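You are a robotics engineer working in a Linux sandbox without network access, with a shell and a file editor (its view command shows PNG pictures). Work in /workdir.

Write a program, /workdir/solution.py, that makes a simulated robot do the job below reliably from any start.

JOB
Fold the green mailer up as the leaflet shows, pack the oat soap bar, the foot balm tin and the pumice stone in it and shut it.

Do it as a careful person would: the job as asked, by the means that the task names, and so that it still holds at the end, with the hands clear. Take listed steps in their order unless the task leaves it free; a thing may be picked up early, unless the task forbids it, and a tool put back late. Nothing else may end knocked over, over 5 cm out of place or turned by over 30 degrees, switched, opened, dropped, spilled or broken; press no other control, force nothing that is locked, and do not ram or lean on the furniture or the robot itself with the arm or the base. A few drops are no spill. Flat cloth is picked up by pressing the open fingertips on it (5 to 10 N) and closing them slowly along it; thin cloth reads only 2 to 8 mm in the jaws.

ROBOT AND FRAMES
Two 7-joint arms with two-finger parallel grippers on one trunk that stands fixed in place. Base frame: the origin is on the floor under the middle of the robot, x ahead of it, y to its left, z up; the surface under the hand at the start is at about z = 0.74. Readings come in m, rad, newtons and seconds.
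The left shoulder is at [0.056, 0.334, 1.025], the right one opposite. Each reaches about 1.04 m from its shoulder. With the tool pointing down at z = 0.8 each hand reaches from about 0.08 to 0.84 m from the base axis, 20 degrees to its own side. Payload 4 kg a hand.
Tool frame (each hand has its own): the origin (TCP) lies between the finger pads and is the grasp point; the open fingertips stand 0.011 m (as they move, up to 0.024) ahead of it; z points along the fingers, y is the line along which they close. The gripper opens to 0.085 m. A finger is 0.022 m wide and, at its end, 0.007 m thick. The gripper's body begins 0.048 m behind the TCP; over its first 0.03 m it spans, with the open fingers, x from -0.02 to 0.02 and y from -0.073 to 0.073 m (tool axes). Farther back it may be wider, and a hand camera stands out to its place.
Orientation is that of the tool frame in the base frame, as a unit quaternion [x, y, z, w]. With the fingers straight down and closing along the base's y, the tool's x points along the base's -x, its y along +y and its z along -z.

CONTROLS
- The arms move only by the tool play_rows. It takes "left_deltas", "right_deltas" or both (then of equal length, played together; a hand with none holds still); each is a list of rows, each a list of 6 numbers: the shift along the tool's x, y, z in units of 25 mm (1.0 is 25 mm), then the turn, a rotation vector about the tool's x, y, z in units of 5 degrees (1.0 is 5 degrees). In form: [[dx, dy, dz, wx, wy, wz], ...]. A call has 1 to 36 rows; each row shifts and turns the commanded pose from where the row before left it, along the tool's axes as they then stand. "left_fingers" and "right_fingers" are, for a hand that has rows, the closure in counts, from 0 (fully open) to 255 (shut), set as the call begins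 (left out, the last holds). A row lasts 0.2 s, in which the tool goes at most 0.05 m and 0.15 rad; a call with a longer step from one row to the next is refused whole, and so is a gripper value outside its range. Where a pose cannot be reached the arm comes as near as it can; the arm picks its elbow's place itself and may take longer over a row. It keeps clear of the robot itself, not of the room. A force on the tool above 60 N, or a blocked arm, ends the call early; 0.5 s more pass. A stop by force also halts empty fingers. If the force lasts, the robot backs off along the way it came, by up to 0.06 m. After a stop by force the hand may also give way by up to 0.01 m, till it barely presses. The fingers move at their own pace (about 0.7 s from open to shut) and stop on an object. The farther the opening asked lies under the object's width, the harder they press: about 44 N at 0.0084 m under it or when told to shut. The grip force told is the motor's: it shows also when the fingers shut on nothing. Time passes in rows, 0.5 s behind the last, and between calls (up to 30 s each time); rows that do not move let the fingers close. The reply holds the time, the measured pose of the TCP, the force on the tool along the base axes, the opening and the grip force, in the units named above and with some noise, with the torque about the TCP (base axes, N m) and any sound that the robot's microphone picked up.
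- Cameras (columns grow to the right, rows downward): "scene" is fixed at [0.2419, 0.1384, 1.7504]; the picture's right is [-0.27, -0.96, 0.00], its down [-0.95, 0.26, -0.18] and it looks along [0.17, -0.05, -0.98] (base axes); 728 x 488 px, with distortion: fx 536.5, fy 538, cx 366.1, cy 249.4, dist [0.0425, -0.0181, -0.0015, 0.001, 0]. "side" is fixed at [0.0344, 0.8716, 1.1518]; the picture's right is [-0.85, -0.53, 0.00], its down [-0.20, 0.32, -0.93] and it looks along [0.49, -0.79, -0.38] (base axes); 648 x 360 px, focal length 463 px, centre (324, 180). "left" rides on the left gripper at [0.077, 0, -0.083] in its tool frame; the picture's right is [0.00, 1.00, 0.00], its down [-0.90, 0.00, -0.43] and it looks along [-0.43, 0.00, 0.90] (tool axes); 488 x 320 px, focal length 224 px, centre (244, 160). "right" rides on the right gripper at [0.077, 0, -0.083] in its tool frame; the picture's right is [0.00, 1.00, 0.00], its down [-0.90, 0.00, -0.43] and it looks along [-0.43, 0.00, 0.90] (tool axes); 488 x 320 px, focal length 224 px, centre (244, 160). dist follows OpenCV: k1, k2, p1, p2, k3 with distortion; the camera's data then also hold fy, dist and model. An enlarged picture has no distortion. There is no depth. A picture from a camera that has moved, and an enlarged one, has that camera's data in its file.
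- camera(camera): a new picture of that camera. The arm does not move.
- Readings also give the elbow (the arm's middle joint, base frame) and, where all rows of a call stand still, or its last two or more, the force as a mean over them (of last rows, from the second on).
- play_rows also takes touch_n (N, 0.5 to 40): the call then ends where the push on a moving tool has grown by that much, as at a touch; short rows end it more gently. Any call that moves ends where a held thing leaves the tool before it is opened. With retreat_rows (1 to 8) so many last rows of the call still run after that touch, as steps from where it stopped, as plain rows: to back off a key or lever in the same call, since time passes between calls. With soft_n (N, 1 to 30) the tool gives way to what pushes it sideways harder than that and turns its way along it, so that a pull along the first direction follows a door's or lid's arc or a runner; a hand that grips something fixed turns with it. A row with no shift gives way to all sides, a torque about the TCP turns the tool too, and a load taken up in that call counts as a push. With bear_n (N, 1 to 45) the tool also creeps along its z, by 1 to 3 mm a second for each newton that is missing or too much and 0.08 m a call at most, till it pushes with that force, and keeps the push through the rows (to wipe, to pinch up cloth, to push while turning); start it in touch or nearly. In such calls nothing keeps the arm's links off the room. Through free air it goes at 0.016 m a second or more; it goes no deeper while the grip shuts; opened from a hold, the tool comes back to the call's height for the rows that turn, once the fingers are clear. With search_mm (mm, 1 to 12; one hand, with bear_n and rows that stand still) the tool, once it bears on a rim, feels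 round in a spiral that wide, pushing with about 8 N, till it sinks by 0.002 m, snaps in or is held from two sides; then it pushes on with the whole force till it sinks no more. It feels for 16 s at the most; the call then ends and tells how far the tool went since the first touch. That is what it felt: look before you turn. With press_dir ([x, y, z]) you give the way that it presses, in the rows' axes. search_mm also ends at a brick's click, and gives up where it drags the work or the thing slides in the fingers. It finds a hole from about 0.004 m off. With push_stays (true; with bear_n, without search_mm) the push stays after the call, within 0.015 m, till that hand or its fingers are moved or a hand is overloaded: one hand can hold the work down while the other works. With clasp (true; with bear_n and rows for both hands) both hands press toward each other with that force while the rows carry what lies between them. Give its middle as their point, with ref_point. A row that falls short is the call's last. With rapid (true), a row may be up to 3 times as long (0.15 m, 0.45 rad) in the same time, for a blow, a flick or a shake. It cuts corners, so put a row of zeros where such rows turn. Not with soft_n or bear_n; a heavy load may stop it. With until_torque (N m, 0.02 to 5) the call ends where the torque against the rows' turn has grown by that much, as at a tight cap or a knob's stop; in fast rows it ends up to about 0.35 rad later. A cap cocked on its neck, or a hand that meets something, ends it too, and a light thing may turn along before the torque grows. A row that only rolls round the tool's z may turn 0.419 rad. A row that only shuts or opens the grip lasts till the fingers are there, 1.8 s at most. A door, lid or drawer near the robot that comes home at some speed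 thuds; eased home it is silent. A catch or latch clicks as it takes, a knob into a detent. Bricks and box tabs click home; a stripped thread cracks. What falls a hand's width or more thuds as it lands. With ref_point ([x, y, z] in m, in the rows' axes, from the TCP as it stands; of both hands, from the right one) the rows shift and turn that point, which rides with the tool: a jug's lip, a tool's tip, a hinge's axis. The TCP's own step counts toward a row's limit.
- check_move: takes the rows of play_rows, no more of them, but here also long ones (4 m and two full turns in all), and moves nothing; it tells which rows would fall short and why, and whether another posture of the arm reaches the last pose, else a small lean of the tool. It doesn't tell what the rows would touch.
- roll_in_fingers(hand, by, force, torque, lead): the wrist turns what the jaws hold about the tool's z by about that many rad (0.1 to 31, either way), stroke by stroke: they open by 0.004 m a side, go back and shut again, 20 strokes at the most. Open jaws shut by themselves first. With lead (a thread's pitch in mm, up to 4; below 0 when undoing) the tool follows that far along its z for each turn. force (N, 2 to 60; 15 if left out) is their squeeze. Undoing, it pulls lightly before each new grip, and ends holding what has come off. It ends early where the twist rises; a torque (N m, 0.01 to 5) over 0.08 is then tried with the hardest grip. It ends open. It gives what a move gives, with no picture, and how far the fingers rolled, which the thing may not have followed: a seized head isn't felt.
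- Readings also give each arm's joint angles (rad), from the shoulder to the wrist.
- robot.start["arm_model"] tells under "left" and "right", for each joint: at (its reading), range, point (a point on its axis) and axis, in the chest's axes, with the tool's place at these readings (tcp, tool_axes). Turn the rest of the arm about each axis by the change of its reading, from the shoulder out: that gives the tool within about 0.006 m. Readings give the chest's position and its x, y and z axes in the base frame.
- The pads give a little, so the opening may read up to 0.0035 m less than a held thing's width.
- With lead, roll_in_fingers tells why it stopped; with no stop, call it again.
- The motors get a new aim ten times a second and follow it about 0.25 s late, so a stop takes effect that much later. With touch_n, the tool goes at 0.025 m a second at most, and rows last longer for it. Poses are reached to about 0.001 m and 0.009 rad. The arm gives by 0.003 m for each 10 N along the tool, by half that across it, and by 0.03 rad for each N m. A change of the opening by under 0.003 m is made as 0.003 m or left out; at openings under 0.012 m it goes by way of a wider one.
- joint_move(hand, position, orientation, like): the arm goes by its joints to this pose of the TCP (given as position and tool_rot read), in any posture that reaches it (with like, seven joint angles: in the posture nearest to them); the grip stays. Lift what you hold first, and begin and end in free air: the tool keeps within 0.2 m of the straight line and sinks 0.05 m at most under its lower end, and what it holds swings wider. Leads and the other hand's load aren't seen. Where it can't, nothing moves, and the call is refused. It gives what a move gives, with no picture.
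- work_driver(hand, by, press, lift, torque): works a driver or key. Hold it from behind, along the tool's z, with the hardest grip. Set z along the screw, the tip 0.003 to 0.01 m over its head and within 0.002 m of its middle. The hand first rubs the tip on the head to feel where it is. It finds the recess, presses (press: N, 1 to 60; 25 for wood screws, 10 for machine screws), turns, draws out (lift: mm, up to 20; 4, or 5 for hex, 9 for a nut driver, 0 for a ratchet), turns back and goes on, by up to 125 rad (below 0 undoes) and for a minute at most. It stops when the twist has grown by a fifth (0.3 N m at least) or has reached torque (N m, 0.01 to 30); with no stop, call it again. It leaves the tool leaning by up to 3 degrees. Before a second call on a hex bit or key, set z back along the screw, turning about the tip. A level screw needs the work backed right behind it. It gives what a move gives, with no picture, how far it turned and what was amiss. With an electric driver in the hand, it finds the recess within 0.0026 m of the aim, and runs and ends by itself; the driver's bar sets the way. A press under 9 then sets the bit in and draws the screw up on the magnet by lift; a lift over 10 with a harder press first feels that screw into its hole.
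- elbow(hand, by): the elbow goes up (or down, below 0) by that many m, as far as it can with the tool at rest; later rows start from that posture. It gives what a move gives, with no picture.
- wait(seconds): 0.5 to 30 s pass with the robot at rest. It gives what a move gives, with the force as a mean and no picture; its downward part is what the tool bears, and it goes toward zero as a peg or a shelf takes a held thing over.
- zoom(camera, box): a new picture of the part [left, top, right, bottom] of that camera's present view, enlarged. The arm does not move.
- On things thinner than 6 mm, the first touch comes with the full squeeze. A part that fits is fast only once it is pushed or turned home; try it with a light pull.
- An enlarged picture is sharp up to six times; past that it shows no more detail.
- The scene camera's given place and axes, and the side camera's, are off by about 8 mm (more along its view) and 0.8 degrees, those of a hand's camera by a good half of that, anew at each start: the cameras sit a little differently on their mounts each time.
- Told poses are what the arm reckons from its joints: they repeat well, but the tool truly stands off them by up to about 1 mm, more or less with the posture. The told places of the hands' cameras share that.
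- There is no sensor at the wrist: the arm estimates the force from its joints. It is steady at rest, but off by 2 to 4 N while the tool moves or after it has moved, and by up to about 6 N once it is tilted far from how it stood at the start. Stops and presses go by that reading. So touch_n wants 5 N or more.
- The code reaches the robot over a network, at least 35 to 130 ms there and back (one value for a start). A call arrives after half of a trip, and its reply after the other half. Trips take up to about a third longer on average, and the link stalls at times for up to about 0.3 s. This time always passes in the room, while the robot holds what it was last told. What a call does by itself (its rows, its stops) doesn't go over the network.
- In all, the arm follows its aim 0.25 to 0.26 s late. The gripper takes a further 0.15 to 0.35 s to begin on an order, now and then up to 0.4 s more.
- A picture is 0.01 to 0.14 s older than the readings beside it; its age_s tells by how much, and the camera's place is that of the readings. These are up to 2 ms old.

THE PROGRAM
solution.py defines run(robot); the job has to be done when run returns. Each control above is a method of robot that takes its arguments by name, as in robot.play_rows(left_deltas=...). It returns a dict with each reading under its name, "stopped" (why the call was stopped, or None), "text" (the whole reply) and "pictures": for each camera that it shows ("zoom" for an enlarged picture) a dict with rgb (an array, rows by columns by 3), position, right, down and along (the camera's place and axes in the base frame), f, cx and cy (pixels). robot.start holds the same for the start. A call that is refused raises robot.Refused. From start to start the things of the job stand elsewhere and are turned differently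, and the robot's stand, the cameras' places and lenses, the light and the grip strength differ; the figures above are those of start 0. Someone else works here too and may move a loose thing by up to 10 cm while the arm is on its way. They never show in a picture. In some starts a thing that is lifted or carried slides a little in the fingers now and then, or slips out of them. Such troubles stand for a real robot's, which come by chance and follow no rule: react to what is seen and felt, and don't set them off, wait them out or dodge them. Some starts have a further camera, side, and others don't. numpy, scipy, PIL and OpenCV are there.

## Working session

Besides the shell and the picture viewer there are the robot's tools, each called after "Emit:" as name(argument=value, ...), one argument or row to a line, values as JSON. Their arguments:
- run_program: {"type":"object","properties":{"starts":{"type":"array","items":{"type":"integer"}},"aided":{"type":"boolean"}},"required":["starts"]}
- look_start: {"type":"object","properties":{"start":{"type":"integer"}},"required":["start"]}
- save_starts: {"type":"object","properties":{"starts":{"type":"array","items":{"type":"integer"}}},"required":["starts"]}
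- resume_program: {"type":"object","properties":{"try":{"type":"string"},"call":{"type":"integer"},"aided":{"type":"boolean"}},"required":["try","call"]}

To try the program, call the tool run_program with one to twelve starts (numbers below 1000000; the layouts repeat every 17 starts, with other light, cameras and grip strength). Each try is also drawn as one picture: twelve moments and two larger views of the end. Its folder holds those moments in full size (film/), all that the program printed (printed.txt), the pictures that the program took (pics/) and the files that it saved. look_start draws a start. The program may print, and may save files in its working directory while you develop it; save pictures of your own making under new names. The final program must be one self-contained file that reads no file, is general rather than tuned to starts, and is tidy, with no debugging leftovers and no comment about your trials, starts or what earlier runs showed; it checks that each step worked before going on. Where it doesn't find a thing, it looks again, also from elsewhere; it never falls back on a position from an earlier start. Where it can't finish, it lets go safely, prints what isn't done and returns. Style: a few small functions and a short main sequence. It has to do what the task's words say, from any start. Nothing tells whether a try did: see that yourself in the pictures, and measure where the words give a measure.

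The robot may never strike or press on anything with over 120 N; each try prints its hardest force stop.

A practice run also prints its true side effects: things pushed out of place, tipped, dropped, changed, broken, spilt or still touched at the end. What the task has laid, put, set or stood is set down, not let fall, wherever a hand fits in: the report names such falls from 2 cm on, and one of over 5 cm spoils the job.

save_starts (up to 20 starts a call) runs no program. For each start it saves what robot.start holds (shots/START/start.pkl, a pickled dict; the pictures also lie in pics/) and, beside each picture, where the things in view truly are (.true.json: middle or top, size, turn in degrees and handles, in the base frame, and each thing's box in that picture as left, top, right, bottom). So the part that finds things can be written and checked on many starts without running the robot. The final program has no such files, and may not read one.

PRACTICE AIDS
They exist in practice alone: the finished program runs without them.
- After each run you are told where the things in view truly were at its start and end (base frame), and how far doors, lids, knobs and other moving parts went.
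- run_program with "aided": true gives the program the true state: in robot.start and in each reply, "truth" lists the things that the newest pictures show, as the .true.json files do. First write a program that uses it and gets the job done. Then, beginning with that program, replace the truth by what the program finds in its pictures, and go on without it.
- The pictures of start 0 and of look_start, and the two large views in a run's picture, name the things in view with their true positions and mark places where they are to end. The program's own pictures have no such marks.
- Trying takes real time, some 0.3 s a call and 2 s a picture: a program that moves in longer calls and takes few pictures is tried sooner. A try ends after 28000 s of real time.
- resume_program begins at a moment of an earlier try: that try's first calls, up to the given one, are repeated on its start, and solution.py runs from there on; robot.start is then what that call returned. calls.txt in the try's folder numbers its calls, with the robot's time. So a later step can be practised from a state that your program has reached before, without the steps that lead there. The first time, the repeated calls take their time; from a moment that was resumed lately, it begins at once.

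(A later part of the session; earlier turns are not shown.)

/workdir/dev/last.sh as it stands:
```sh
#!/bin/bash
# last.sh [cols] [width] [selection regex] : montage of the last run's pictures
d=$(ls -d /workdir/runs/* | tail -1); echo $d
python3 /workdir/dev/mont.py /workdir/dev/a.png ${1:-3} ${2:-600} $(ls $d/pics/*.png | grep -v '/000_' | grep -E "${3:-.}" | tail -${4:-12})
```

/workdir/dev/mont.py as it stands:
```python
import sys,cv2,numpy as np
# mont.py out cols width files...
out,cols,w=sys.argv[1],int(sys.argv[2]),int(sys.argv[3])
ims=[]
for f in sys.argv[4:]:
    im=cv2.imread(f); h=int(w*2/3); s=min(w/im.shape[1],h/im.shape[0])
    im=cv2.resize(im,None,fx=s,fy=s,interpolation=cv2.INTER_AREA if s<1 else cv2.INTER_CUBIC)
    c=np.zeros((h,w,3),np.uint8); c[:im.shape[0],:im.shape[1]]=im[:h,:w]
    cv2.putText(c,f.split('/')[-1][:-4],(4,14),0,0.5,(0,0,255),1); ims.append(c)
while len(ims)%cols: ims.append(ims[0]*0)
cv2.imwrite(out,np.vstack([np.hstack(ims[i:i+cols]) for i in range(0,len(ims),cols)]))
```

Emit:
resume_program(
  try="runs/023_start0",
  call=42,
  aided=true,
)

```text
start 0: the program ran to its end; ended at 159 s after 32 calls; force stops 0; side effects: gift mailer right front ear is still touched; gift mailer right back ear is still touched; gift mailer left side is still touched; gift mailer left inner is still touched; picture: runs/024_start0/film.png
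truly, at the start (base frame, m): green mailer middle [0.405, 0.232, 0.741], turned -72.0 degrees; oat soap bar middle [0.469, -0.124, 0.755], turned 89.0 degrees; green mailer inside top [0.409, 0.233, 0.743], turned -72.0 degrees; foot balm tin middle [0.391, -0.122, 0.754], turned 89.0 degrees; pumice stone middle [0.313, -0.12, 0.755], turned 89.0 degrees; green mailer left lid wing middle [0.533, 0.376, 0.741], turned to 0.0 degrees (shut 90.0, open 0.0); green mailer left back ear middle [0.45, 0.361, 0.741], turned to 0.0 degrees (shut 90.0, open 0.0); green mailer lid middle [0.562, 0.282, 0.741], turned to -0.0 degrees (shut 90.0, open 0.0); gift tray middle [0.391, -0.122, 0.746], turned 89.0 degrees; green mailer back wall middle [0.485, 0.258, 0.741], turned to -0.0 degrees (shut 90.0, open 0.0); green mailer tuck flap middle [0.636, 0.306, 0.741], turned to -0.0 degrees (shut 90.0, open 0.0); green mailer left outer wall middle [0.37, 0.344, 0.741], turned to -0.0 degrees (shut 90.0, open 0.0); green mailer left wall top middle [0.36, 0.375, 0.741], turned to 0.0 degrees (shut 90.0, open 0.0); green mailer right inner wall middle [0.461, 0.059, 0.741], turned to 0.0 degrees (shut 90.0, open 0.0); green mailer left inner wall middle [0.35, 0.405, 0.741], turned to 0.0 degrees (shut 90.0, open 0.0); green mailer right lid wing middle [0.592, 0.189, 0.741], turned to 0.0 degrees (shut 90.0, open 0.0)
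truly, at the end (base frame, m): green mailer middle [0.44, 0.233, 0.741], turned -88.0 degrees; oat soap bar middle [0.469, -0.124, 0.755], turned 89.0 degrees; green mailer inside top [0.444, 0.233, 0.743], turned -88.0 degrees; foot balm tin middle [0.391, -0.122, 0.754], turned 89.0 degrees; pumice stone middle [0.313, -0.12, 0.755], turned 89.0 degrees; green mailer left wall top middle [0.438, 0.318, 0.8], turned to 80.8 degrees (shut 90.0, open 0.0); green mailer left inner wall middle [0.438, 0.314, 0.772], turned to 99.6 degrees (shut 90.0, open 0.0); green mailer left outer wall middle [0.438, 0.321, 0.771], turned to 89.7 degrees (shut 90.0, open 0.0); green mailer left front ear middle [0.408, 0.317, 0.769], turned to 89.5 degrees (shut 90.0, open 0.0); green mailer right front ear middle [0.412, 0.146, 0.769], turned to 89.1 degrees (shut 90.0, open 0.0); green mailer right back ear middle [0.473, 0.148, 0.769], turned to 89.2 degrees (shut 90.0, open 0.0); green mailer left back ear middle [0.468, 0.318, 0.769], turned to 89.5 degrees (shut 90.0, open 0.0); green mailer right outer wall middle [0.444, 0.115, 0.742], turned to 0.8 degrees (shut 90.0, open 0.0); green mailer right wall top middle [0.445, 0.083, 0.742], turned to 0.1 degrees (shut 90.0, open 0.0); green mailer left lid wing middle [0.49, 0.332, 0.853], turned to -1.4 degrees (shut 90.0, open 0.0); green mailer right lid wing middle [0.495, 0.136, 0.853], turned to 0.0 degrees (shut 90.0, open 0.0)
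truly, parts that move: green mailer left lid wing turns from 90 (shut) to 0 (open) degrees: 0 at the start, -1.4 to 0 on the way, -1.4 at the end; green mailer left back ear turns from 90 (shut) to 0 (open) degrees: 0 at the start, 0 to 158.4 on the way, 89.5 at the end; green mailer lid turns from 90 (shut) to 0 (open) degrees: -0 at the start, -0 to 3.9 on the way, 1.5 at the end; green mailer back wall turns from 90 (shut) to 0 (open) degrees: -0 at the start, -0 to 91.7 on the way, 90.4 at the end; green mailer tuck flap turns from 90 (shut) to 0 (open) degrees: -0 at the start, -0 to 1.5 on the way, 1.4 at the end; green mailer left outer wall turns from 90 (shut) to 0 (open) degrees: -0 at the start, -0 to 90.4 on the way, 89.7 at the end; green mailer left wall top turns from 90 (shut) to 0 (open) degrees: 0 at the start, 0 to 99.3 on the way, 80.8 at the end; green mailer right inner wall turns from 90 (shut) to 0 (open) degrees: 0 at the start, 0 to 0 on the way, -0 at the end
bE=85 LfE=88 Llidwing=-1 RbE=90 RfE=90 fW=91
[12] 131s free |r tip[84.9 13.3 14.1] F[1. 1. 1.] g3/39 | ![0. 0. 2.] -88 RbE=90 RfE=90 bW=91 fW=91
[13] 132s down |l tip[-194.8   -8.1    1.8] F[0. 1. 3.] g50/0 | ![0. 0. 2.] -88 RbE=90 RfE=90 bW=91 fW=91
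[14] 136s rolled |l tip[-177.8   -6.6   38.7] F[-3.  2. -2.] g50/1 |r tip[86.2 14.2 14.2] F[4. 1. 2.] g3/39 | ![ 2. -0.  2.] -87 LWt=7 LiW=7 LoW=8 RbE=91 RfE=92 bW=91 fW=90
[15] 138s 54 |l tip[-133.2   -7.9  101.3] F[-4.  3. -2.] g50/1 |r tip[84.9 13.5 14.8] F[1. 1. 3.] g3/39 | ![-0. -1.  3.] -87 tilt1 LWt=42 LiW=14 Llidwing=-1 RbE=90 RfE=91 bW=90 fW=90
[17] 140s off |l tip[-217.    -7.6   98.2] F[-1.  2. -2.] g50/0 | ![0. 0. 2.] -88 LWt=18 LiW=1 RbE=90 RfE=90 bW=90 fW=90 lid=2
[18] 142s outside |l tip[-224.5   -4.    21.5] F[-1.  3. -3.] g0/35 | ![0. 0. 2.] -88 LWt=18 LiW=1 RbE=90 RfE=90 bW=90 fW=90 lid=2
[19] 145s 66 |l tip[-124.2   -4.3   78.8] F[-2.  3. -1.] g0/35 |r tip[85.  13.7 15.1] F[0. 1. 4.] g3/39 | ![0. 0. 2.] -88 LWt=30 LbE=87 LfE=87 LiW=6 Llidwing=-1 LoW=58 RbE=90 RfE=90
[20] 146s up |l tip[-122.    -3.8   80. ] F[-1.  3. -1.] g48/0 | ![0. 0. 2.] -88 LWt=27 LbE=88 LfE=88 LiW=5 Llidwing=-1 LoW=74 RbE=90 RfE=90
[22] 149s 90 |l tip[-71.8  -4.4  60.8] F[-2.  5.  2.] g48/0 |r tip[85.7 14.  15. ] F[2. 1. 5.] g3/39 | ![ 1. -0.  2.] -88 LWt=78 LbE=90 LfE=90 LiW=11 Llidwing=-1 LoW=90 RbE=90 RfE=90
[24] 150s 130 |l tip[-70.   -3.6  37.2] F[-1.  2.  2.] g48/0 | ![0. 0. 2.] -88 LWt=99 LbE=90 LfE=90 LiW=26 Llidwing=-1 LoW=90 RbE=90 RfE=90 fW=90
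[26] 152s g36 |l tip[-73.5  -4.4  30.1] F[1. 3. 0.] g36/1 | ![-2.  0.  2.] -88 LWt=99 LbE=90 LfE=90 LiW=39 Llidwing=-1 LoW=90 RbE=89 RfE=89 fW=90
[27] 153s g24 |l tip[-79.8  -4.1  25.5] F[ 2.  3. -0.] g24/1 | ![-2.  0.  2.] -89 LWt=99 LbE=90 LfE=90 LiW=58 Llidwing=-1 LoW=90 RbE=89 RfE=89 fW=90
[28] 155s g15 |l tip[-83.7  -4.3  25.3] F[2. 3. 1.] g19/15 | ![-3.  0.  1.] -89 LWt=88 LbE=89 LfE=89 LiW=77 Llidwing=-1 LoW=89 RbE=89 RfE=89 fW=90
[29] 156s g10 |l tip[-86.7  -4.   25.3] F[1. 2. 1.] g11/2 | ![-2.  0.  1.] -89 LWt=70 LbE=90 LfE=90 LiW=107 Llidwing=-1 LoW=90 RbE=89 RfE=89
[30] 158s pinch |l tip[-86.8  -4.1  25.1] F[1. 2. 1.] g10/6 |r tip[83.9 13.1 14.8] F[-2.  1.  4.] g3/38 | ![-2.  0.  2.] -88 LWt=72 LbE=90 LfE=90 LiW=108 Llidwing=-1 LoW=90 RbE=89 RfE=89
   >31 heard: click, click
[31] 159s down |l tip[-86.6  -4.   23.3] F[0. 1. 8.] g10/7 |r tip[84.1 13.2 14.8] F[-2.  1.  3.] g3/38 | ![-2.  0.  1.] -88 LWt=81 LbE=90 LfE=90 LiW=100 Llidwing=-1 LoW=90 RbE=89 RfE=89
```

```bash
cd /workdir; d=$(ls -d runs/* | tail -1); head -14 $d/printed.txt | cut -c1-220; dev/last.sh 3 600 zoom 9
```

```text
[1] 113s hover |l tip[-94.8  13.8  80.1] F[-2.  1. -1.] g85/0 |r tip[117.8 -65.8 111. ] F[-0.  2.  2.] g0/35 | ![0. 0. 1.] -88 LbE=81 LfE=83 RfE=79 bW=46 fW=55 lid=3
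[2] 115s front on |l tip[-92.4  -3.1  59. ] F[-0.  4.  6.] g86/3 | ![0. 0. 1.] -88 LbE=82 LfE=82 RfE=79 bW=64 fW=60 lid=3
[6] 121s V |l tip[-87.9   8.4  41.8] F[-2.  2.  5.] g14/0 |r tip[117.9 -66.1 110.9] F[0. 1. 2.] g0/35 | ![0. 0. 1.] -88 LbE=85 LfE=88 Llidwing=-1 RfE=79 bW=92 fW=91 lid=1
[8] 124s astride |r tip[88.8 13.5 13.8] F[0. 0. 0.] g28/0 | ![0. 0. 1.] -88 LbE=85 LfE=88 Llidwing=-1 RbE=84 RfE=79
[11] 126s pinched |r tip[85.7 13.  14.1] F[0. 1. 1.] g3/38 |l tip[-88.    8.3  42. ] F[-2.  2.  6.] g14/0 | ![0. 0. 2.] -88 LbE=85 LfE=88 Llidwing=-1 RbE=90 RfE=90 fW=91
[12] 131s free |r tip[84.9 13.3 14.1] F[1. 1. 1.] g3/39 | ![0. 0. 2.] -88 RbE=90 RfE=90 bW=91 fW=91
[13] 132s down |l tip[-194.8   -8.1    1.8] F[0. 1. 3.] g50/0 | ![0. 0. 2.] -88 RbE=90 RfE=90 bW=91 fW=91
[14] 136s rolled |l tip[-177.8   -6.6   38.7] F[-3.  2. -2.] g50/1 |r tip[86.2 14.2 14.2] F[4. 1. 2.] g3/39 | ![ 2. -0.  2.] -87 LWt=7 LiW=7 LoW=8 RbE=91 RfE=92 bW=91 fW=90
[15] 138s 54 |l tip[-133.2   -7.9  101.3] F[-4.  3. -2.] g50/1 |r tip[84.9 13.5 14.8] F[1. 1. 3.] g3/39 | ![-0. -1.  3.] -87 tilt1 LWt=42 LiW=14 Llidwing=-1 RbE=90 RfE=91 bW=90 fW=90
[17] 140s off |l tip[-217.    -7.6   98.2] F[-1.  2. -2.] g50/0 | ![0. 0. 2.] -88 LWt=18 LiW=1 RbE=90 RfE=90 bW=90 fW=90 lid=2
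[18] 142s outside |l tip[-224.5   -4.    21.5] F[-1.  3. -3.] g0/35 | ![0. 0. 2.] -88 LWt=18 LiW=1 RbE=90 RfE=90 bW=90 fW=90 lid=2
[19] 145s 66 |l tip[-124.2   -4.3   78.8] F[-2.  3. -1.] g0/35 |r tip[85.  13.7 15.1] F[0. 1. 4.] g3/39 | ![0. 0. 2.] -88 LWt=30 LbE=87 LfE=87 LiW=6 Llidwing=-1 LoW=58 RbE=90 RfE=90
[20] 146s up |l tip[-122.    -3.8   80. ] F[-1.  3. -1.] g48/0 | ![0. 0. 2.] -88 LWt=27 LbE=88 LfE=88 LiW=5 Llidwing=-1 LoW=74 RbE=90 RfE=90
[22] 149s 90 |l tip[-71.8  -4.4  60.8] F[-2.  5.  2.] g48/0 |r tip[85.7 14.  15. ] F[2. 1. 5.] g3/39 | ![ 1. -0.  2.] -88 LWt=78 LbE=90 LfE=90 LiW=11 Llidwing=-1 LoW=90 RbE=90 RfE=90
/workdir/runs/024_start0
```

View /workdir/dev/a.png

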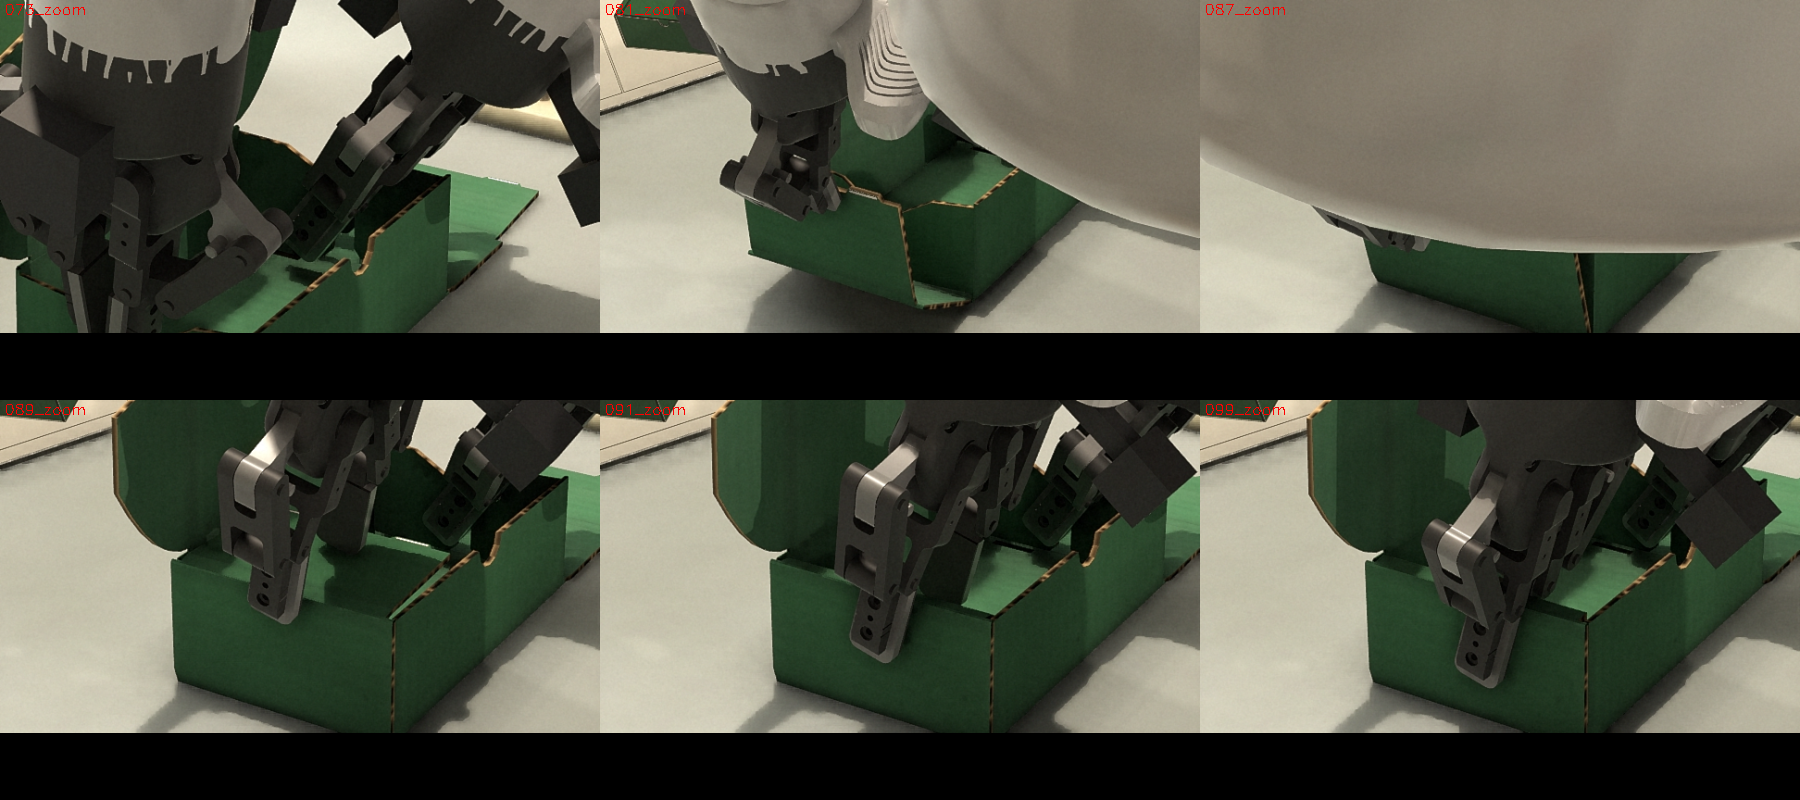

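```bash
cd /workdir && ls dev runs && cat dev/lib2.py
```

```text
dev:
a.png
arm.py
b.png
cmp.py
dry.py
e.py
e1.py
e2.py
e3.py
e4.py
e5.py
e6.py
e7.py
e8.py
geo.py
last.sh
lib0.py
lib1.py
lib2.py
log.pkl
m1.png
m2.png
maps.png
maps.py
mk.py
model.py
mont.py
opt.py
q.pkl
rect.png
rect.py
s1.py
s2.py
s3.py
s4.py

runs:
002_start3
003_start3
004_start0
005_start0
006_start0
007_start0
008_start0
009_start0
010_start0
011_start0
012_start0
013_start0
014_start0
015_start0
015_start14
016_start0
017_start0
018_start0
019_start0
020_start0
021_start0
022_start0
023_start0
024_start0
import numpy as np, cv2, json
from scipy.spatial.transform import Rotation as Rot
np.set_printoptions(precision=1,suppress=True,linewidth=200)
def rot(axis,deg):
    a={'x':[1,0,0],'y':[0,1,0],'z':[0,0,1]}[axis] if isinstance(axis,str) else axis
    return Rot.from_rotvec(np.array(a,float)/np.linalg.norm(a)*np.radians(deg)).as_matrix()
DOWN=np.diag([-1.,1,-1])
sind=lambda a:np.sin(np.radians(a)); cosd=lambda a:np.cos(np.radians(a))
L,R_='left','right'
def tiplen(gap): return 11+np.sqrt(57.5**2-(37-(85-gap)/2)**2)-44
def counts(gap): return int(np.clip(round(255*(1-gap/85)),0,255))
def ori(spin,front=0,right=0): return rot('x',front)@rot('y',right)@rot('z',spin)@DOWN
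TIP=(0,0,24.2)
SHORT={'front':'f','back':'b','left':'L','right':'R','wall':'W','ear':'E','outer':'o','inner':'i','top':'t','lid':'lid','wing':'wing','tuck':'tuck','flap':''}
LOG=[]
class Stop(Exception): pass
def run(robot):
    try: main(Bot(robot),'dry' in robot.start)
    except Stop as e: print('STOP',e)
    finally:
        if LOG:
            with open('log.txt','w') as f: f.write(''.join(LOG))
class Bot:
    def __init__(s,robot):
        s.robot=robot; s.r=robot.start; s.n=0; s.cams={}
        s.cmd={h:s.meas(h) for h in(L,R_)}
        s.T={}; s.o=np.zeros(3); s.B=np.eye(3); s.note(s.r)
    def note(s,r):
        for t in r.get('truth',[]) or []: s.T[t['name'].replace('green mailer ','')]=t
    def call(s,name,**k):
        s.n+=1
        r=getattr(s.robot,name)(**k); s.note(r)
        if 'left_position' in r:
            s.r=r
            if not 'dry' in s.robot.start: LOG.append(json.dumps([s.n,name,k,{q:r[q] for q in r if q.startswith(('left_','right_'))},r.get('truth'),s.cmd],default=lambda a:a.tolist())+'\n')
        if name not in('zoom','camera'):
            for l in r['text'].split('\n'):
                if not l.startswith(('t:','left_','right_','chest','left joints allow','right joints allow','stops so far')): print(f'   >{s.n}',l[:250])
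        return r
    def restore(s,D):
        for h in D: s.cmd[h]=(np.array(D[h][0]),np.array(D[h][1]))
    def posture(s,h,pose):
        p,R=pose; y=s.split(R,h)[0]
        like=[-.7,1.2,-1.5,2.1,1.25,1.35,.2-np.radians(y-90)] if h==L else [.5,1.2,-1.2,1.3,1.1,1.35,np.radians(y+90)]
        s.call('joint_move',hand=h,position=list(p/1000),orientation=list(Rot.from_matrix(R).as_quat()),like=[float(v) for v in like]); s.cmd[h]=pose
    def frame(s):
        if 'green mailer' not in s.T: s.call('camera',camera='scene')
        t=s.T['green mailer']; s.o=np.array(t['centre'][:2]+[0.74])*1000; s.B=rot('z',t['yaw'])
    def meas(s,h): return np.array(s.r[h+'_position'])*1000, Rot.from_quat(s.r[h+'_tool_rot']).as_matrix()
    def local(s,h,pt=(0,0,0)):
        p,R=s.meas(h); return s.B.T@(p+R@np.array(pt)-s.o)
    def force(s,h): return s.B.T@np.array(s.r.get(h+'_mean force',s.r[h+'_force']))
    def W(s,p,R,pt=TIP):
        R=s.B@R; return s.o+s.B@np.array(p,float)-R@np.array(pt,float),R
    def up(s,h,d=(0,0,100)): p,R=s.cmd[h]; return p+s.B@np.array(d,float),R
    def rows(s,h,way,step,ang):
        p0,R0=s.cmd[h]; out=[]
        for p1,R1 in way:
            rv=Rot.from_matrix(R0.T@R1).as_rotvec()
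            n=max(1,int(np.ceil(max(np.linalg.norm(p1-p0)/step,np.degrees(np.linalg.norm(rv))/ang)-1e-6)))
            R=R0
            for i in range(n):
                out.append([float(v) for v in list(R.T@(p1-p0)/n/25)+list(rv/n/np.radians(5))]); R=R@Rot.from_rotvec(rv/n).as_matrix()
            p0,R0=p1,R1
        s.cmd[h]=(p0,R0)
        return out
    def play(s,left=None,right=None,lg=None,rg=None,step=45,ang=8,still=0,**k):
        rows={}
        for h,w,g in((L,left,lg),(R_,right,rg)):
            if w is not None or g is not None: rows[h]=s.rows(h,w or [s.cmd[h]],step,ang)
        n=max(len(v) for v in rows.values())+still
        for h in rows: rows[h]+=[[0]*6]*(n-len(rows[h]))
        for i in range(0,n,36):
            a={h+'_deltas':v[i:i+36] for h,v in rows.items()}
            for h,g in((L,lg),(R_,rg)):
                if g is not None and i==0: a[h+'_fingers']=counts(g)
            r=s.call('play_rows',**a,**k)
            if r['stopped'] or 'short' in r['text']:
                for h in rows: s.cmd[h]=s.meas(h)
                if 'touch_n' not in k: s.joints(); raise Stop('stopped')
                break
        if 'bear_n' in k:
            for h in rows: s.cmd[h]=s.meas(h)
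        return r
    def go(s,h,way=None,gap=None,**k): return s.play(**{h:way,h[0]+'g':gap},**k)
    def show(s,tag='',*hs):
        o=f"[{s.n}] {s.r['t']:.0f}s {tag}"
        for h in hs:
            g=s.r[h+'_finger_gap']*1000
            o+=f" |{h[0]} tip{s.local(h,(0,0,tiplen(g)))} F{s.force(h).round()} g{g:.0f}/{s.r[h+'_gripper_force']:.0f}"
        print(o,'|',s.angles())
    def joints(s):
        for h in(L,R_): print('   ',h,np.round(s.r[h+'_joint angles'],1),'elbow',np.round(np.array(s.r[h+'_elbow'])*100))
    def angles(s,r=None):
        r=r or s.r; o=[]
        for t in r.get('truth',[]):
            n=t['name'].replace('green mailer ','')
            if 'now' in t and abs(t['now'])>0.9: o.append(''.join(SHORT[w] for w in n.split())+f"={t['now']:.0f}")
            if n=='green mailer': o.append(f"!{(s.B.T@(np.array(t['centre'])*1000-s.o)).round()} {t['yaw']:.0f}"+(f" tilt{t['tilt']}" if t['tilt'] else ''))
        return ' '.join(sorted(o))
    def look(s,cam='side',c=(0,0,40),half=170):
        p=s.robot.start.get('pictures',{}).get(cam)
        if p is None:
            if cam not in s.cams: s.cams[cam]=s.call('camera',camera=cam)['pictures'][cam]
            p=s.cams[cam]
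        d=(s.o+s.B@np.array(c))/1000-p['position']; z=d@p['along']
        u,v=p['cx']+p['f']*(d@p['right'])/z,p['cy']+p['f']*(d@p['down'])/z
        H,W=p['rgb'].shape[:2]; w=min(p['f']*half/1000/z,W/2-1); hh=w*H/W
        u=np.clip(u,w,W-w); v=np.clip(v,hh,H-hh)
        return s.call('zoom',camera=cam,box=[int(u-w),int(v-hh),int(u+w),int(v+hh)])
    def split(s,R,h):
        z=R[:,2]; ax=np.cross([0,0,-1],z); a=np.arctan2(np.linalg.norm(ax),-z[2])
        lv=ax/max(np.linalg.norm(ax),1e-9)*a
        Y=Rot.from_rotvec(-lv).as_matrix()@R@DOWN.T
        lo=-35 if h==L else -305
        return (np.degrees(np.arctan2(Y[1,0],Y[0,0]))-lo)%360+lo,lv
    def sweep(s,h,*poses):
        p0,R0=s.cmd[h]; out=[]
        for p1,R1 in poses:
            y0,l0=s.split(R0,h); y1,l1=s.split(R1,h)
            n=max(1,int(np.ceil(max(np.linalg.norm(p1-p0)/44,(abs(y1-y0)+np.degrees(np.linalg.norm(l1-l0)))/7.9))))
            out+=[(p0+(p1-p0)*t,Rot.from_rotvec(l0+(l1-l0)*t).as_matrix()@rot('z',y0+(y1-y0)*t)@DOWN) for t in np.arange(1,n+1)/n]
            p0,R0=p1,R1
        return out
class Side:
    """poses at one wall: u outward from its crease, z up, t along it"""
    def __init__(s,b,h,turn,dist,flip=1,t=0): s.b,s.h,s.Q,s.d,s.f,s.t=b,h,rot('z',turn),dist,flip,t
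    def __call__(s,u,z,lean,ref,roll=0,yaw=0,t=None):
        R=s.Q@rot('z',yaw)@rot('x',lean)@rot('y',roll)@rot('z',0 if s.f>0 else 180)@DOWN
        return s.b.W(s.Q@[s.t if t is None else t,-s.d-u,z],R,np.array(ref)*[s.f,s.f,1])
def pad(gap,x=0): return (x,-gap/2,tiplen(gap))
NOSE=(0,6.5,24.2)
def chain(lengths,angles):
    k=np.cumsum(angles); return np.array([np.dot(lengths,cosd(k)),np.dot(lengths,sind(k))])
def onwall(a,r): return r*cosd(a)+1.5*sind(a),1.5+r*sind(a)-1.5*cosd(a)
Bot.hint=lambda *a,**k:None
def hand(s): return R_ if s>0 else L
def scoop(b,S,length,pre,rs,lean,G=50):
    """from the table in front of the edge: lift by friction, roll a corner under; returns E(angle,inset,lean,roll)"""
    C=pad(G,9*rs)
    def E(a,pre,lean,roll=24,yaw=2): return S((length-pre)*cosd(a),(length-pre)*sind(a)-1,lean,C,roll*rs,yaw*rs)
    A=lambda z:np.degrees(np.arcsin(z/length))
    return E,[E(0,pre,4,0,-2),E(0,pre,4,0,-2),E(A(6),pre,4,0,-2),E(A(10),pre,4,10,-2),E(A(15),pre,4,24,-2)]
```

```bash
cd /workdir && for f in s1 s2 s3 s4 e mk; do echo "#### $f"; cat dev/$f.py; done; cat dev/last.sh
```

```text
#### s1
def square_up(b,trials):
    b.frame()
    def P(s,z,t=0):
        B=rot('z',y0+t*(y1-y0)); R=rot('z',-90)@ori(90+30*-s,0,8*s)
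        return o0+t*(np.array([400,220,740])-o0)+B@[125*s,0,z]-R@TIP,R
    first=True
    for y1,z,v in trials:
        o0=b.o.copy(); y0=b.T['green mailer']['yaw']
        if first: b.play(left=b.sweep(L,P(-1,100),P(-1,12)),right=b.sweep(R_,P(1,100),P(1,12)),lg=0,rg=0); first=False
        else: b.play(left=[b.up(L,(0,0,14)),P(-1,10)],right=[b.up(R_,(0,0,14)),P(1,10)])
        b.play(left=[P(-1,z)],right=[P(1,z)],step=7)
        n=int(max(abs(y0-y1)/v,np.linalg.norm(o0[:2]-(400,220))/12))+1
        b.play(left=[P(-1,z,t) for t in np.arange(1,n+1)/n],right=[P(1,z,t) for t in np.arange(1,n+1)/n])
        b.frame(); b.show(f'turned {y0} to {y1} z{z} v{v}',L,R_)
def back_lift(b):
    S=Side(b,L,180,54,1,25); G=50; C=pad(G,9)
    H=ori(0,33,20)
    b.play(left=b.sweep(L,b.up(L,(0,0,40)),S(224,80,4,C),S(224,10,4,C)),right=b.sweep(R_,b.up(R_,(0,0,40)),b.W((20,-42,40),H),b.W((20,-42,12),H)),lg=G)
    b.play(left=[S(224,-1.5,4,C,0,-2)],right=[b.W((20,-42,-3),H)],step=5); b.show('down',L,R_)
def back_raise(b):
    b.frame(); S=Side(b,L,180,54,1,25); G=50; C=pad(G,9)
    def E(a,pre,*k): return S((214.5-pre)*cosd(a),(214.5-pre)*sind(a)-1,k[0],C,*k[1:])
    b.go(L,[E(0,5,4,0,-2),E(0,5,4,0,-2),E(2,5,4,0,-2),E(4,5,4,10,-2),E(7,5,4,24,-2),E(11,3,16,24,0),E(16,1,27,24,2)],step=6,ang=5); b.show('rolled',L)
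    b.go(L,[E(a,1+(a-24)/9,27,24,2) for a in (24,30,36,42)],step=25); b.show('42',L)
    b.go(L,[E(48,6,28,22,2),E(54,14,30,15,0),E(60,22,30,8,0),E(68,25,25,0,0)],step=25); b.show('68',L)
    b.go(L,[E(a,25,25-(a-68)*.3,0,0) for a in range(76,101,8)],step=30); b.show('100',L,R_)
    b.go(L,[E(a,25,25-(a-68)*.3,0,0) for a in range(108,133,8)],step=30); b.show('132',L,R_)
    b.go(L,[E(a,25,25-(a-68)*.3,0,0) for a in range(124,80,-6)],step=30); b.show('82',L)
    b.go(L,[E(a,25,25-(a-68)*.3,0,0) for a in range(76,63,-6)]+[E(64,-30,25,0,0)],step=20); b.show('off',L)
def slide_back(b):
    if 'dry' in b.robot.start: b.robot.x=442
    b.go(L,b.sweep(L,b.W((-30,150,275),ori(180)))); b.play(right=[b.up(R_,(0,42,0))],step=12); b.frame(); b.show('slid',R_)
#### s2
def holder(b,s,x,y,front,out,turn=60):
    """hand s presses at (x,y) leaning to its own side: (approach poses, pressed pose)"""
    H=ori(90-s*(90+turn),front,s*out); return [b.W((x,y,12),H,TIP+np.array([0,0,60])),b.W((x,y,12),H)],b.W((x,y,-6),H)
def front_wall(b):
    b.hint(bW=58,lid=6)
    S=Side(b,R_,0,54,1,28); G=50; C=pad(G,9); way,press=holder(b,-1,0,25,10,35)
    b.play(left=b.sweep(L,b.W((-30,120,270),ori(180)),b.W((-60,0,230),ori(210,5,-20)),*way),
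           right=b.sweep(R_,b.up(R_,(0,-10,30)),S(68,50,4,C),S(68,10,4,C)),lg=0,rg=G)
    b.play(right=[S(68,-1.5,4,C,0,-2)],left=[press],step=5); b.frame(); b.show('down',L,R_); b.joints()
    b.hint('fW RfE LfE')
    E,way=scoop(b,S,58,9,1,40)
    b.go(R_,way+[E(17,9,20,24,0),E(20,9,40)],step=5,ang=6); b.show('rolled',R_)
    b.go(R_,[E(30,11,45),E(42,12,45,16),E(55,12,45,6,0),E(68,12,45,0,0)],step=10); b.show('68',R_)
    b.go(R_,[E(a,12,45,0,0) for a in range(80,131,10)],step=12); b.show('130',R_); b.look(c=(0,-20,60))
    b.go(R_,[E(a,12,45,0,0) for a in range(120,69,-10)]+[E(60,12,45,0,0),E(52,12,45,0,0),E(45,-25,45,0,0)],step=12); b.show('off',R_)
    b.hint(fW=66)
def ears(b,s,first):
    h,g=hand(s),hand(-s); spin=0 if s>0 else 180; n='LR'[s>0]
    for sy in(-1,1):
        def P(x,y,z,out,front=0): return b.W((s*x,sy*y,z),ori(spin,front*(sy>0),s*out))
        b.hint('')
        if sy<0:
            way,press=holder(b,-s,-65,5,15,28) if s>0 else holder(b,1,48,-8,2,22)
            b.play(**{h:b.sweep(h,*first[h],P(150,102,40,38),P(116,100,16,38)),g:b.sweep(g,*first[g],*way),h[0]+'g':0,g[0]+'g':0})
            b.go(g,[press],step=6); b.frame()
        else: b.go(h,b.sweep(h,P(160,-20,80,30),P(170,70,45,38),P(150,102,30,38),P(116,100,16,38)))
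        b.show('behind',h)
        b.hint(n+'fb'[sy>0]+'E',bW=70 if sy>0 else 56)
        b.go(h,[P(116,80,16,36),P(114,60,18,32,8),P(108,42,22,20+8*(sy>0),22)],step=10); b.show('ear a',h)
        b.go(h,[P(92,30,24,10,24),P(74,31,23,0,22),P(57,43+4*(sy>0),22-3*(sy>0),0,12)],step=10); b.show('ear b',h); b.hint(n+'fb'[sy>0]+'E',bW=56)
        b.go(h,[P(74,31,26,0,18),P(92,24,30,10,20),P(110,5,40,15,15),P(130,0,70,25,10)],step=12); b.show('off',h)
        b.hint(**{n+'fb'[sy>0]+'E':78})
def side_up(b,s,first=None):
    h,g=hand(s),hand(-s); n='LR'[s>0]; G=50; rs=-s; C=pad(G,9*rs)
    S=Side(b,h,90*s,88.3,s,0)
    k={h:b.sweep(h,*(first[h] if first else []),S(130,70,4,C),S(130,10,4,C)),h[0]+'g':G}; way,press=holder(b,-s,-s*20,0,10,22)
    if first: k.update({g:b.sweep(g,*first[g],*way),g[0]+'g':0})
    b.play(**k); b.play(**{h:[S(130,-1.5,4,C,0,-2*rs)],**({g:[press]} if first else {})},step=5); b.frame(); b.show('down',h)
    b.hint(f'{n}oW {n}Wt {n}iW')
    E,way=scoop(b,S,120.2,6,rs,40)
    b.go(h,way+[E(11,6,18,24,0),E(15,6,34)],step=5,ang=6); b.show('rolled',h)
    b.go(h,[E(23,10,40),E(33,14,40),E(44,17,40,16),E(56,18,38,6,0),E(68,20,34,0,0)],step=20); b.show('68',h)
    b.go(h,[E(a,i,30,0,0) for a,i in((80,32),(92,48),(104,62),(116,66))],step=20); b.show('116',h); b.look(c=(s*60,0,50))
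    b.go(h,[E(a,i,30,0,0) for a,i in((104,62),(92,48),(80,32),(68,18))]+[E(52,18,34,0,0),E(45,10,38,0,0),E(42,-25,38,0,0),E(55,-60,30,0,0)],step=20); b.show('off',h)
    b.hint(**{n+'oW':55,n+'iW':5,n+'Wt':5})
#### s3
def vpress(b):
    def V(y,z,front,gap,x=-88,out=14): return b.W((x,y,z),ori(180,front,-out),(0,0,tiplen(gap)))
    b.hint('LfE LbE')
    b.play(left=b.sweep(L,V(12,110,-7,85,-105),V(12,80,-7,85,-92)),right=b.sweep(R_,b.up(R_,(15,-5,75)),b.W((125,-45,110),ori(20,20,20)),b.W((120,-70,110),ori(90,30,10))),lg=85,rg=0); b.frame(); b.show('hover',L,R_)
    b.go(L,[V(12,63.5,-7,85,-92),V(-5,62,-7,85,-91),V(-5,57,0,85,-91)],step=6,ang=4); b.show('front on',L)
    b.hint('LfE LbE',fW=80,bW=70)
    b.go(L,[V(0,54,4,62,-90)],62,still=1)
    b.go(L,[V(6,50,9,44,-89)],44,still=1)
    b.hint('LfE LbE',fW=90,bW=88,LfE=88,LbE=88,RfE=83,RbE=83)
    b.go(L,[V(6,45,13,26,-88)],26,still=1)
    b.go(L,[V(7,39.5,15,14,-87)],14,still=1); b.frame(); b.show('V',L,R_)
def pinch_ears(b):
    def P(x,back,gap): return b.W((x,11,14),ori(90,35),(0,0,tiplen(gap)+back))
    b.go(R_,b.sweep(R_,P(88,75,28),P(88,50,28)),28); b.go(R_,[P(88,0,28)],step=12); b.show('astride',R_); b.look(c=(60,0,50),half=130)
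    b.hint('RfE RbE',RfE=90,RbE=90)
    b.go(R_,[P(85,0,3)],0,still=3); b.show('pinched',R_,L)
def side_scoop(b,s,first):
    h=hand(s); n='LR'[s>0]; G=50; rs=-s; C=pad(G,9*rs)
    S=Side(b,h,90*s,88.3,s,0)
    b.go(h,b.sweep(h,*first,S(130,70,4,C),S(130,10,4,C)),G); b.frame(); b.show('free',hand(-s))
    b.go(h,[S(130,-1.5,4,C,0,-2*rs)],step=5); b.show('down',h)
    b.hint(f'{n}oW {n}Wt {n}iW '+b.keep)
    E,way=scoop(b,S,120.2,6,rs,40)
    b.go(h,way+[E(11,6,18,24,0),E(15,6,34)],step=5,ang=6); b.show('rolled',h,hand(-s))
    b.go(h,[E(23,8,40),E(33,10,40),E(44,10,40,16),E(54,10,38,15,0)],step=20); b.show('54',h,hand(-s)); b.look(c=(s*60,0,50))
    b.go(h,[E(44,10,40,15,0),E(33,10,40,15,0),E(24,6,40,15,0),E(20,-25,40,15,0),E(30,-50,40,15,0)],step=20); b.show('off',h)
def roll(b,s):
    h=hand(s); n='LR'[s>0]; S=Side(b,h,90*s,88.3,s,-5*s); G=48; ro=-15*s
    def Q(u,z,lean,g): return S(u,z,lean,(0,g/2,tiplen(g)),ro)
    b.go(h,b.sweep(h,Q(150,60,48,0),Q(135,22,48,0)),0); b.show('outside',h)
    b.go(h,[Q(100,20,48,0)]+[Q(86*cosd(a),86*sind(a),48-(a-20)/3.5,0) for a in(20,32,44,56,66)],step=15); b.show('66',h,hand(-s))
    b.go(h,[Q(11,92,30,G)],G,still=1); b.show('up',h); b.look(c=(60*s,0,50),half=130)
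    b.go(h,[Q(-10,96,27,G),Q(-31,85,20,G),Q(-42,65,10,G)],step=10); b.show('90',h,hand(-s)); b.look(c=(60*s,0,50),half=130)
    b.go(h,[Q(-44,49,4,G),Q(-43,36,0,G)],step=8); b.show('130',h); b.look(c=(60*s,0,50),half=130)
    for g,z in((36,30),(24,26),(15,25),(10,25)):
        b.go(h,[Q(2.5-g-(g==10),z,0,g)],g,still=1); b.show(f'g{g}',h)
    b.go(h,[Q(-7.5,25,0,8)],8,still=2); b.show('pinch',h,hand(-s))
    b.go(h,[Q(-7.5,20,0,8)],step=2.5); b.show('down',h,hand(-s)); b.look(c=(60*s,0,50),half=130)
#### s4
#### e
def main(b,dry):
    b.frame()
    if dry:
        b.posture(L,b.W((-150,0,200),ori(180))); b.posture(R_,b.W((150,0,200),ori(0)))
        square_up(b,[(-97,-5,4)]); back_lift(b); back_raise(b)
        slide_back(b); front_wall(b)
        ears(b,1,{R_:[b.up(R_,(30,-10,10))],L:[b.up(L,(0,0,15))]})
        ears(b,-1,{L:[b.up(L,(-30,-10,50)),b.W((-160,-40,90),ori(200,10,-35))],R_:[b.W((110,-5,110),ori(-30,10,22))]})
    else: b.restore(CMD)
    vpress(b); pinch_ears(b)
    b.keep='RfE RbE'
    side_scoop(b,-1,[b.up(L,(-12,-12,50))]); roll(b,-1)
#### mk
"""mk.py [run call]: build solution.py; with a run and call, embed the commanded poses of that moment"""
import sys,json,glob
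src=''.join(open(f'/workdir/dev/{f}.py').read() for f in 'lib2 s1 s2 s3 s4 e'.split())
cmd=None
if len(sys.argv)>2:
    d=glob.glob(f'/workdir/runs/{sys.argv[1]}_*')[0]; C=[json.loads(l) for l in open(d+'/log.txt')]
    total=len(open(d+'/calls.txt').read().strip().split('\n')); off=total-C[-1][0]
    if open(d+'/calls.txt').read().strip().split()[-1] in('zoom','camera'): 
        k=0
        for l in open(d+'/calls.txt').read().strip().split('\n')[::-1]:
            if l.split()[-1] in('zoom','camera'): k+=1
            else: break
        if C[-1][1] not in('zoom','camera'): off-=k
    c=[c for c in C if c[0]+off==int(sys.argv[2])][0]; cmd=c[5]; print('offset',off,'local call',c[0],c[1])
open('/workdir/solution.py','w').write(src+f'\nCMD={cmd}\n')
#!/bin/bash
# last.sh [cols] [width] [selection regex] : montage of the last run's pictures
d=$(ls -d /workdir/runs/* | tail -1); echo $d
python3 /workdir/dev/mont.py /workdir/dev/a.png ${1:-3} ${2:-600} $(ls $d/pics/*.png | grep -v '/000_' | grep -E "${3:-.}" | tail -${4:-12})
```

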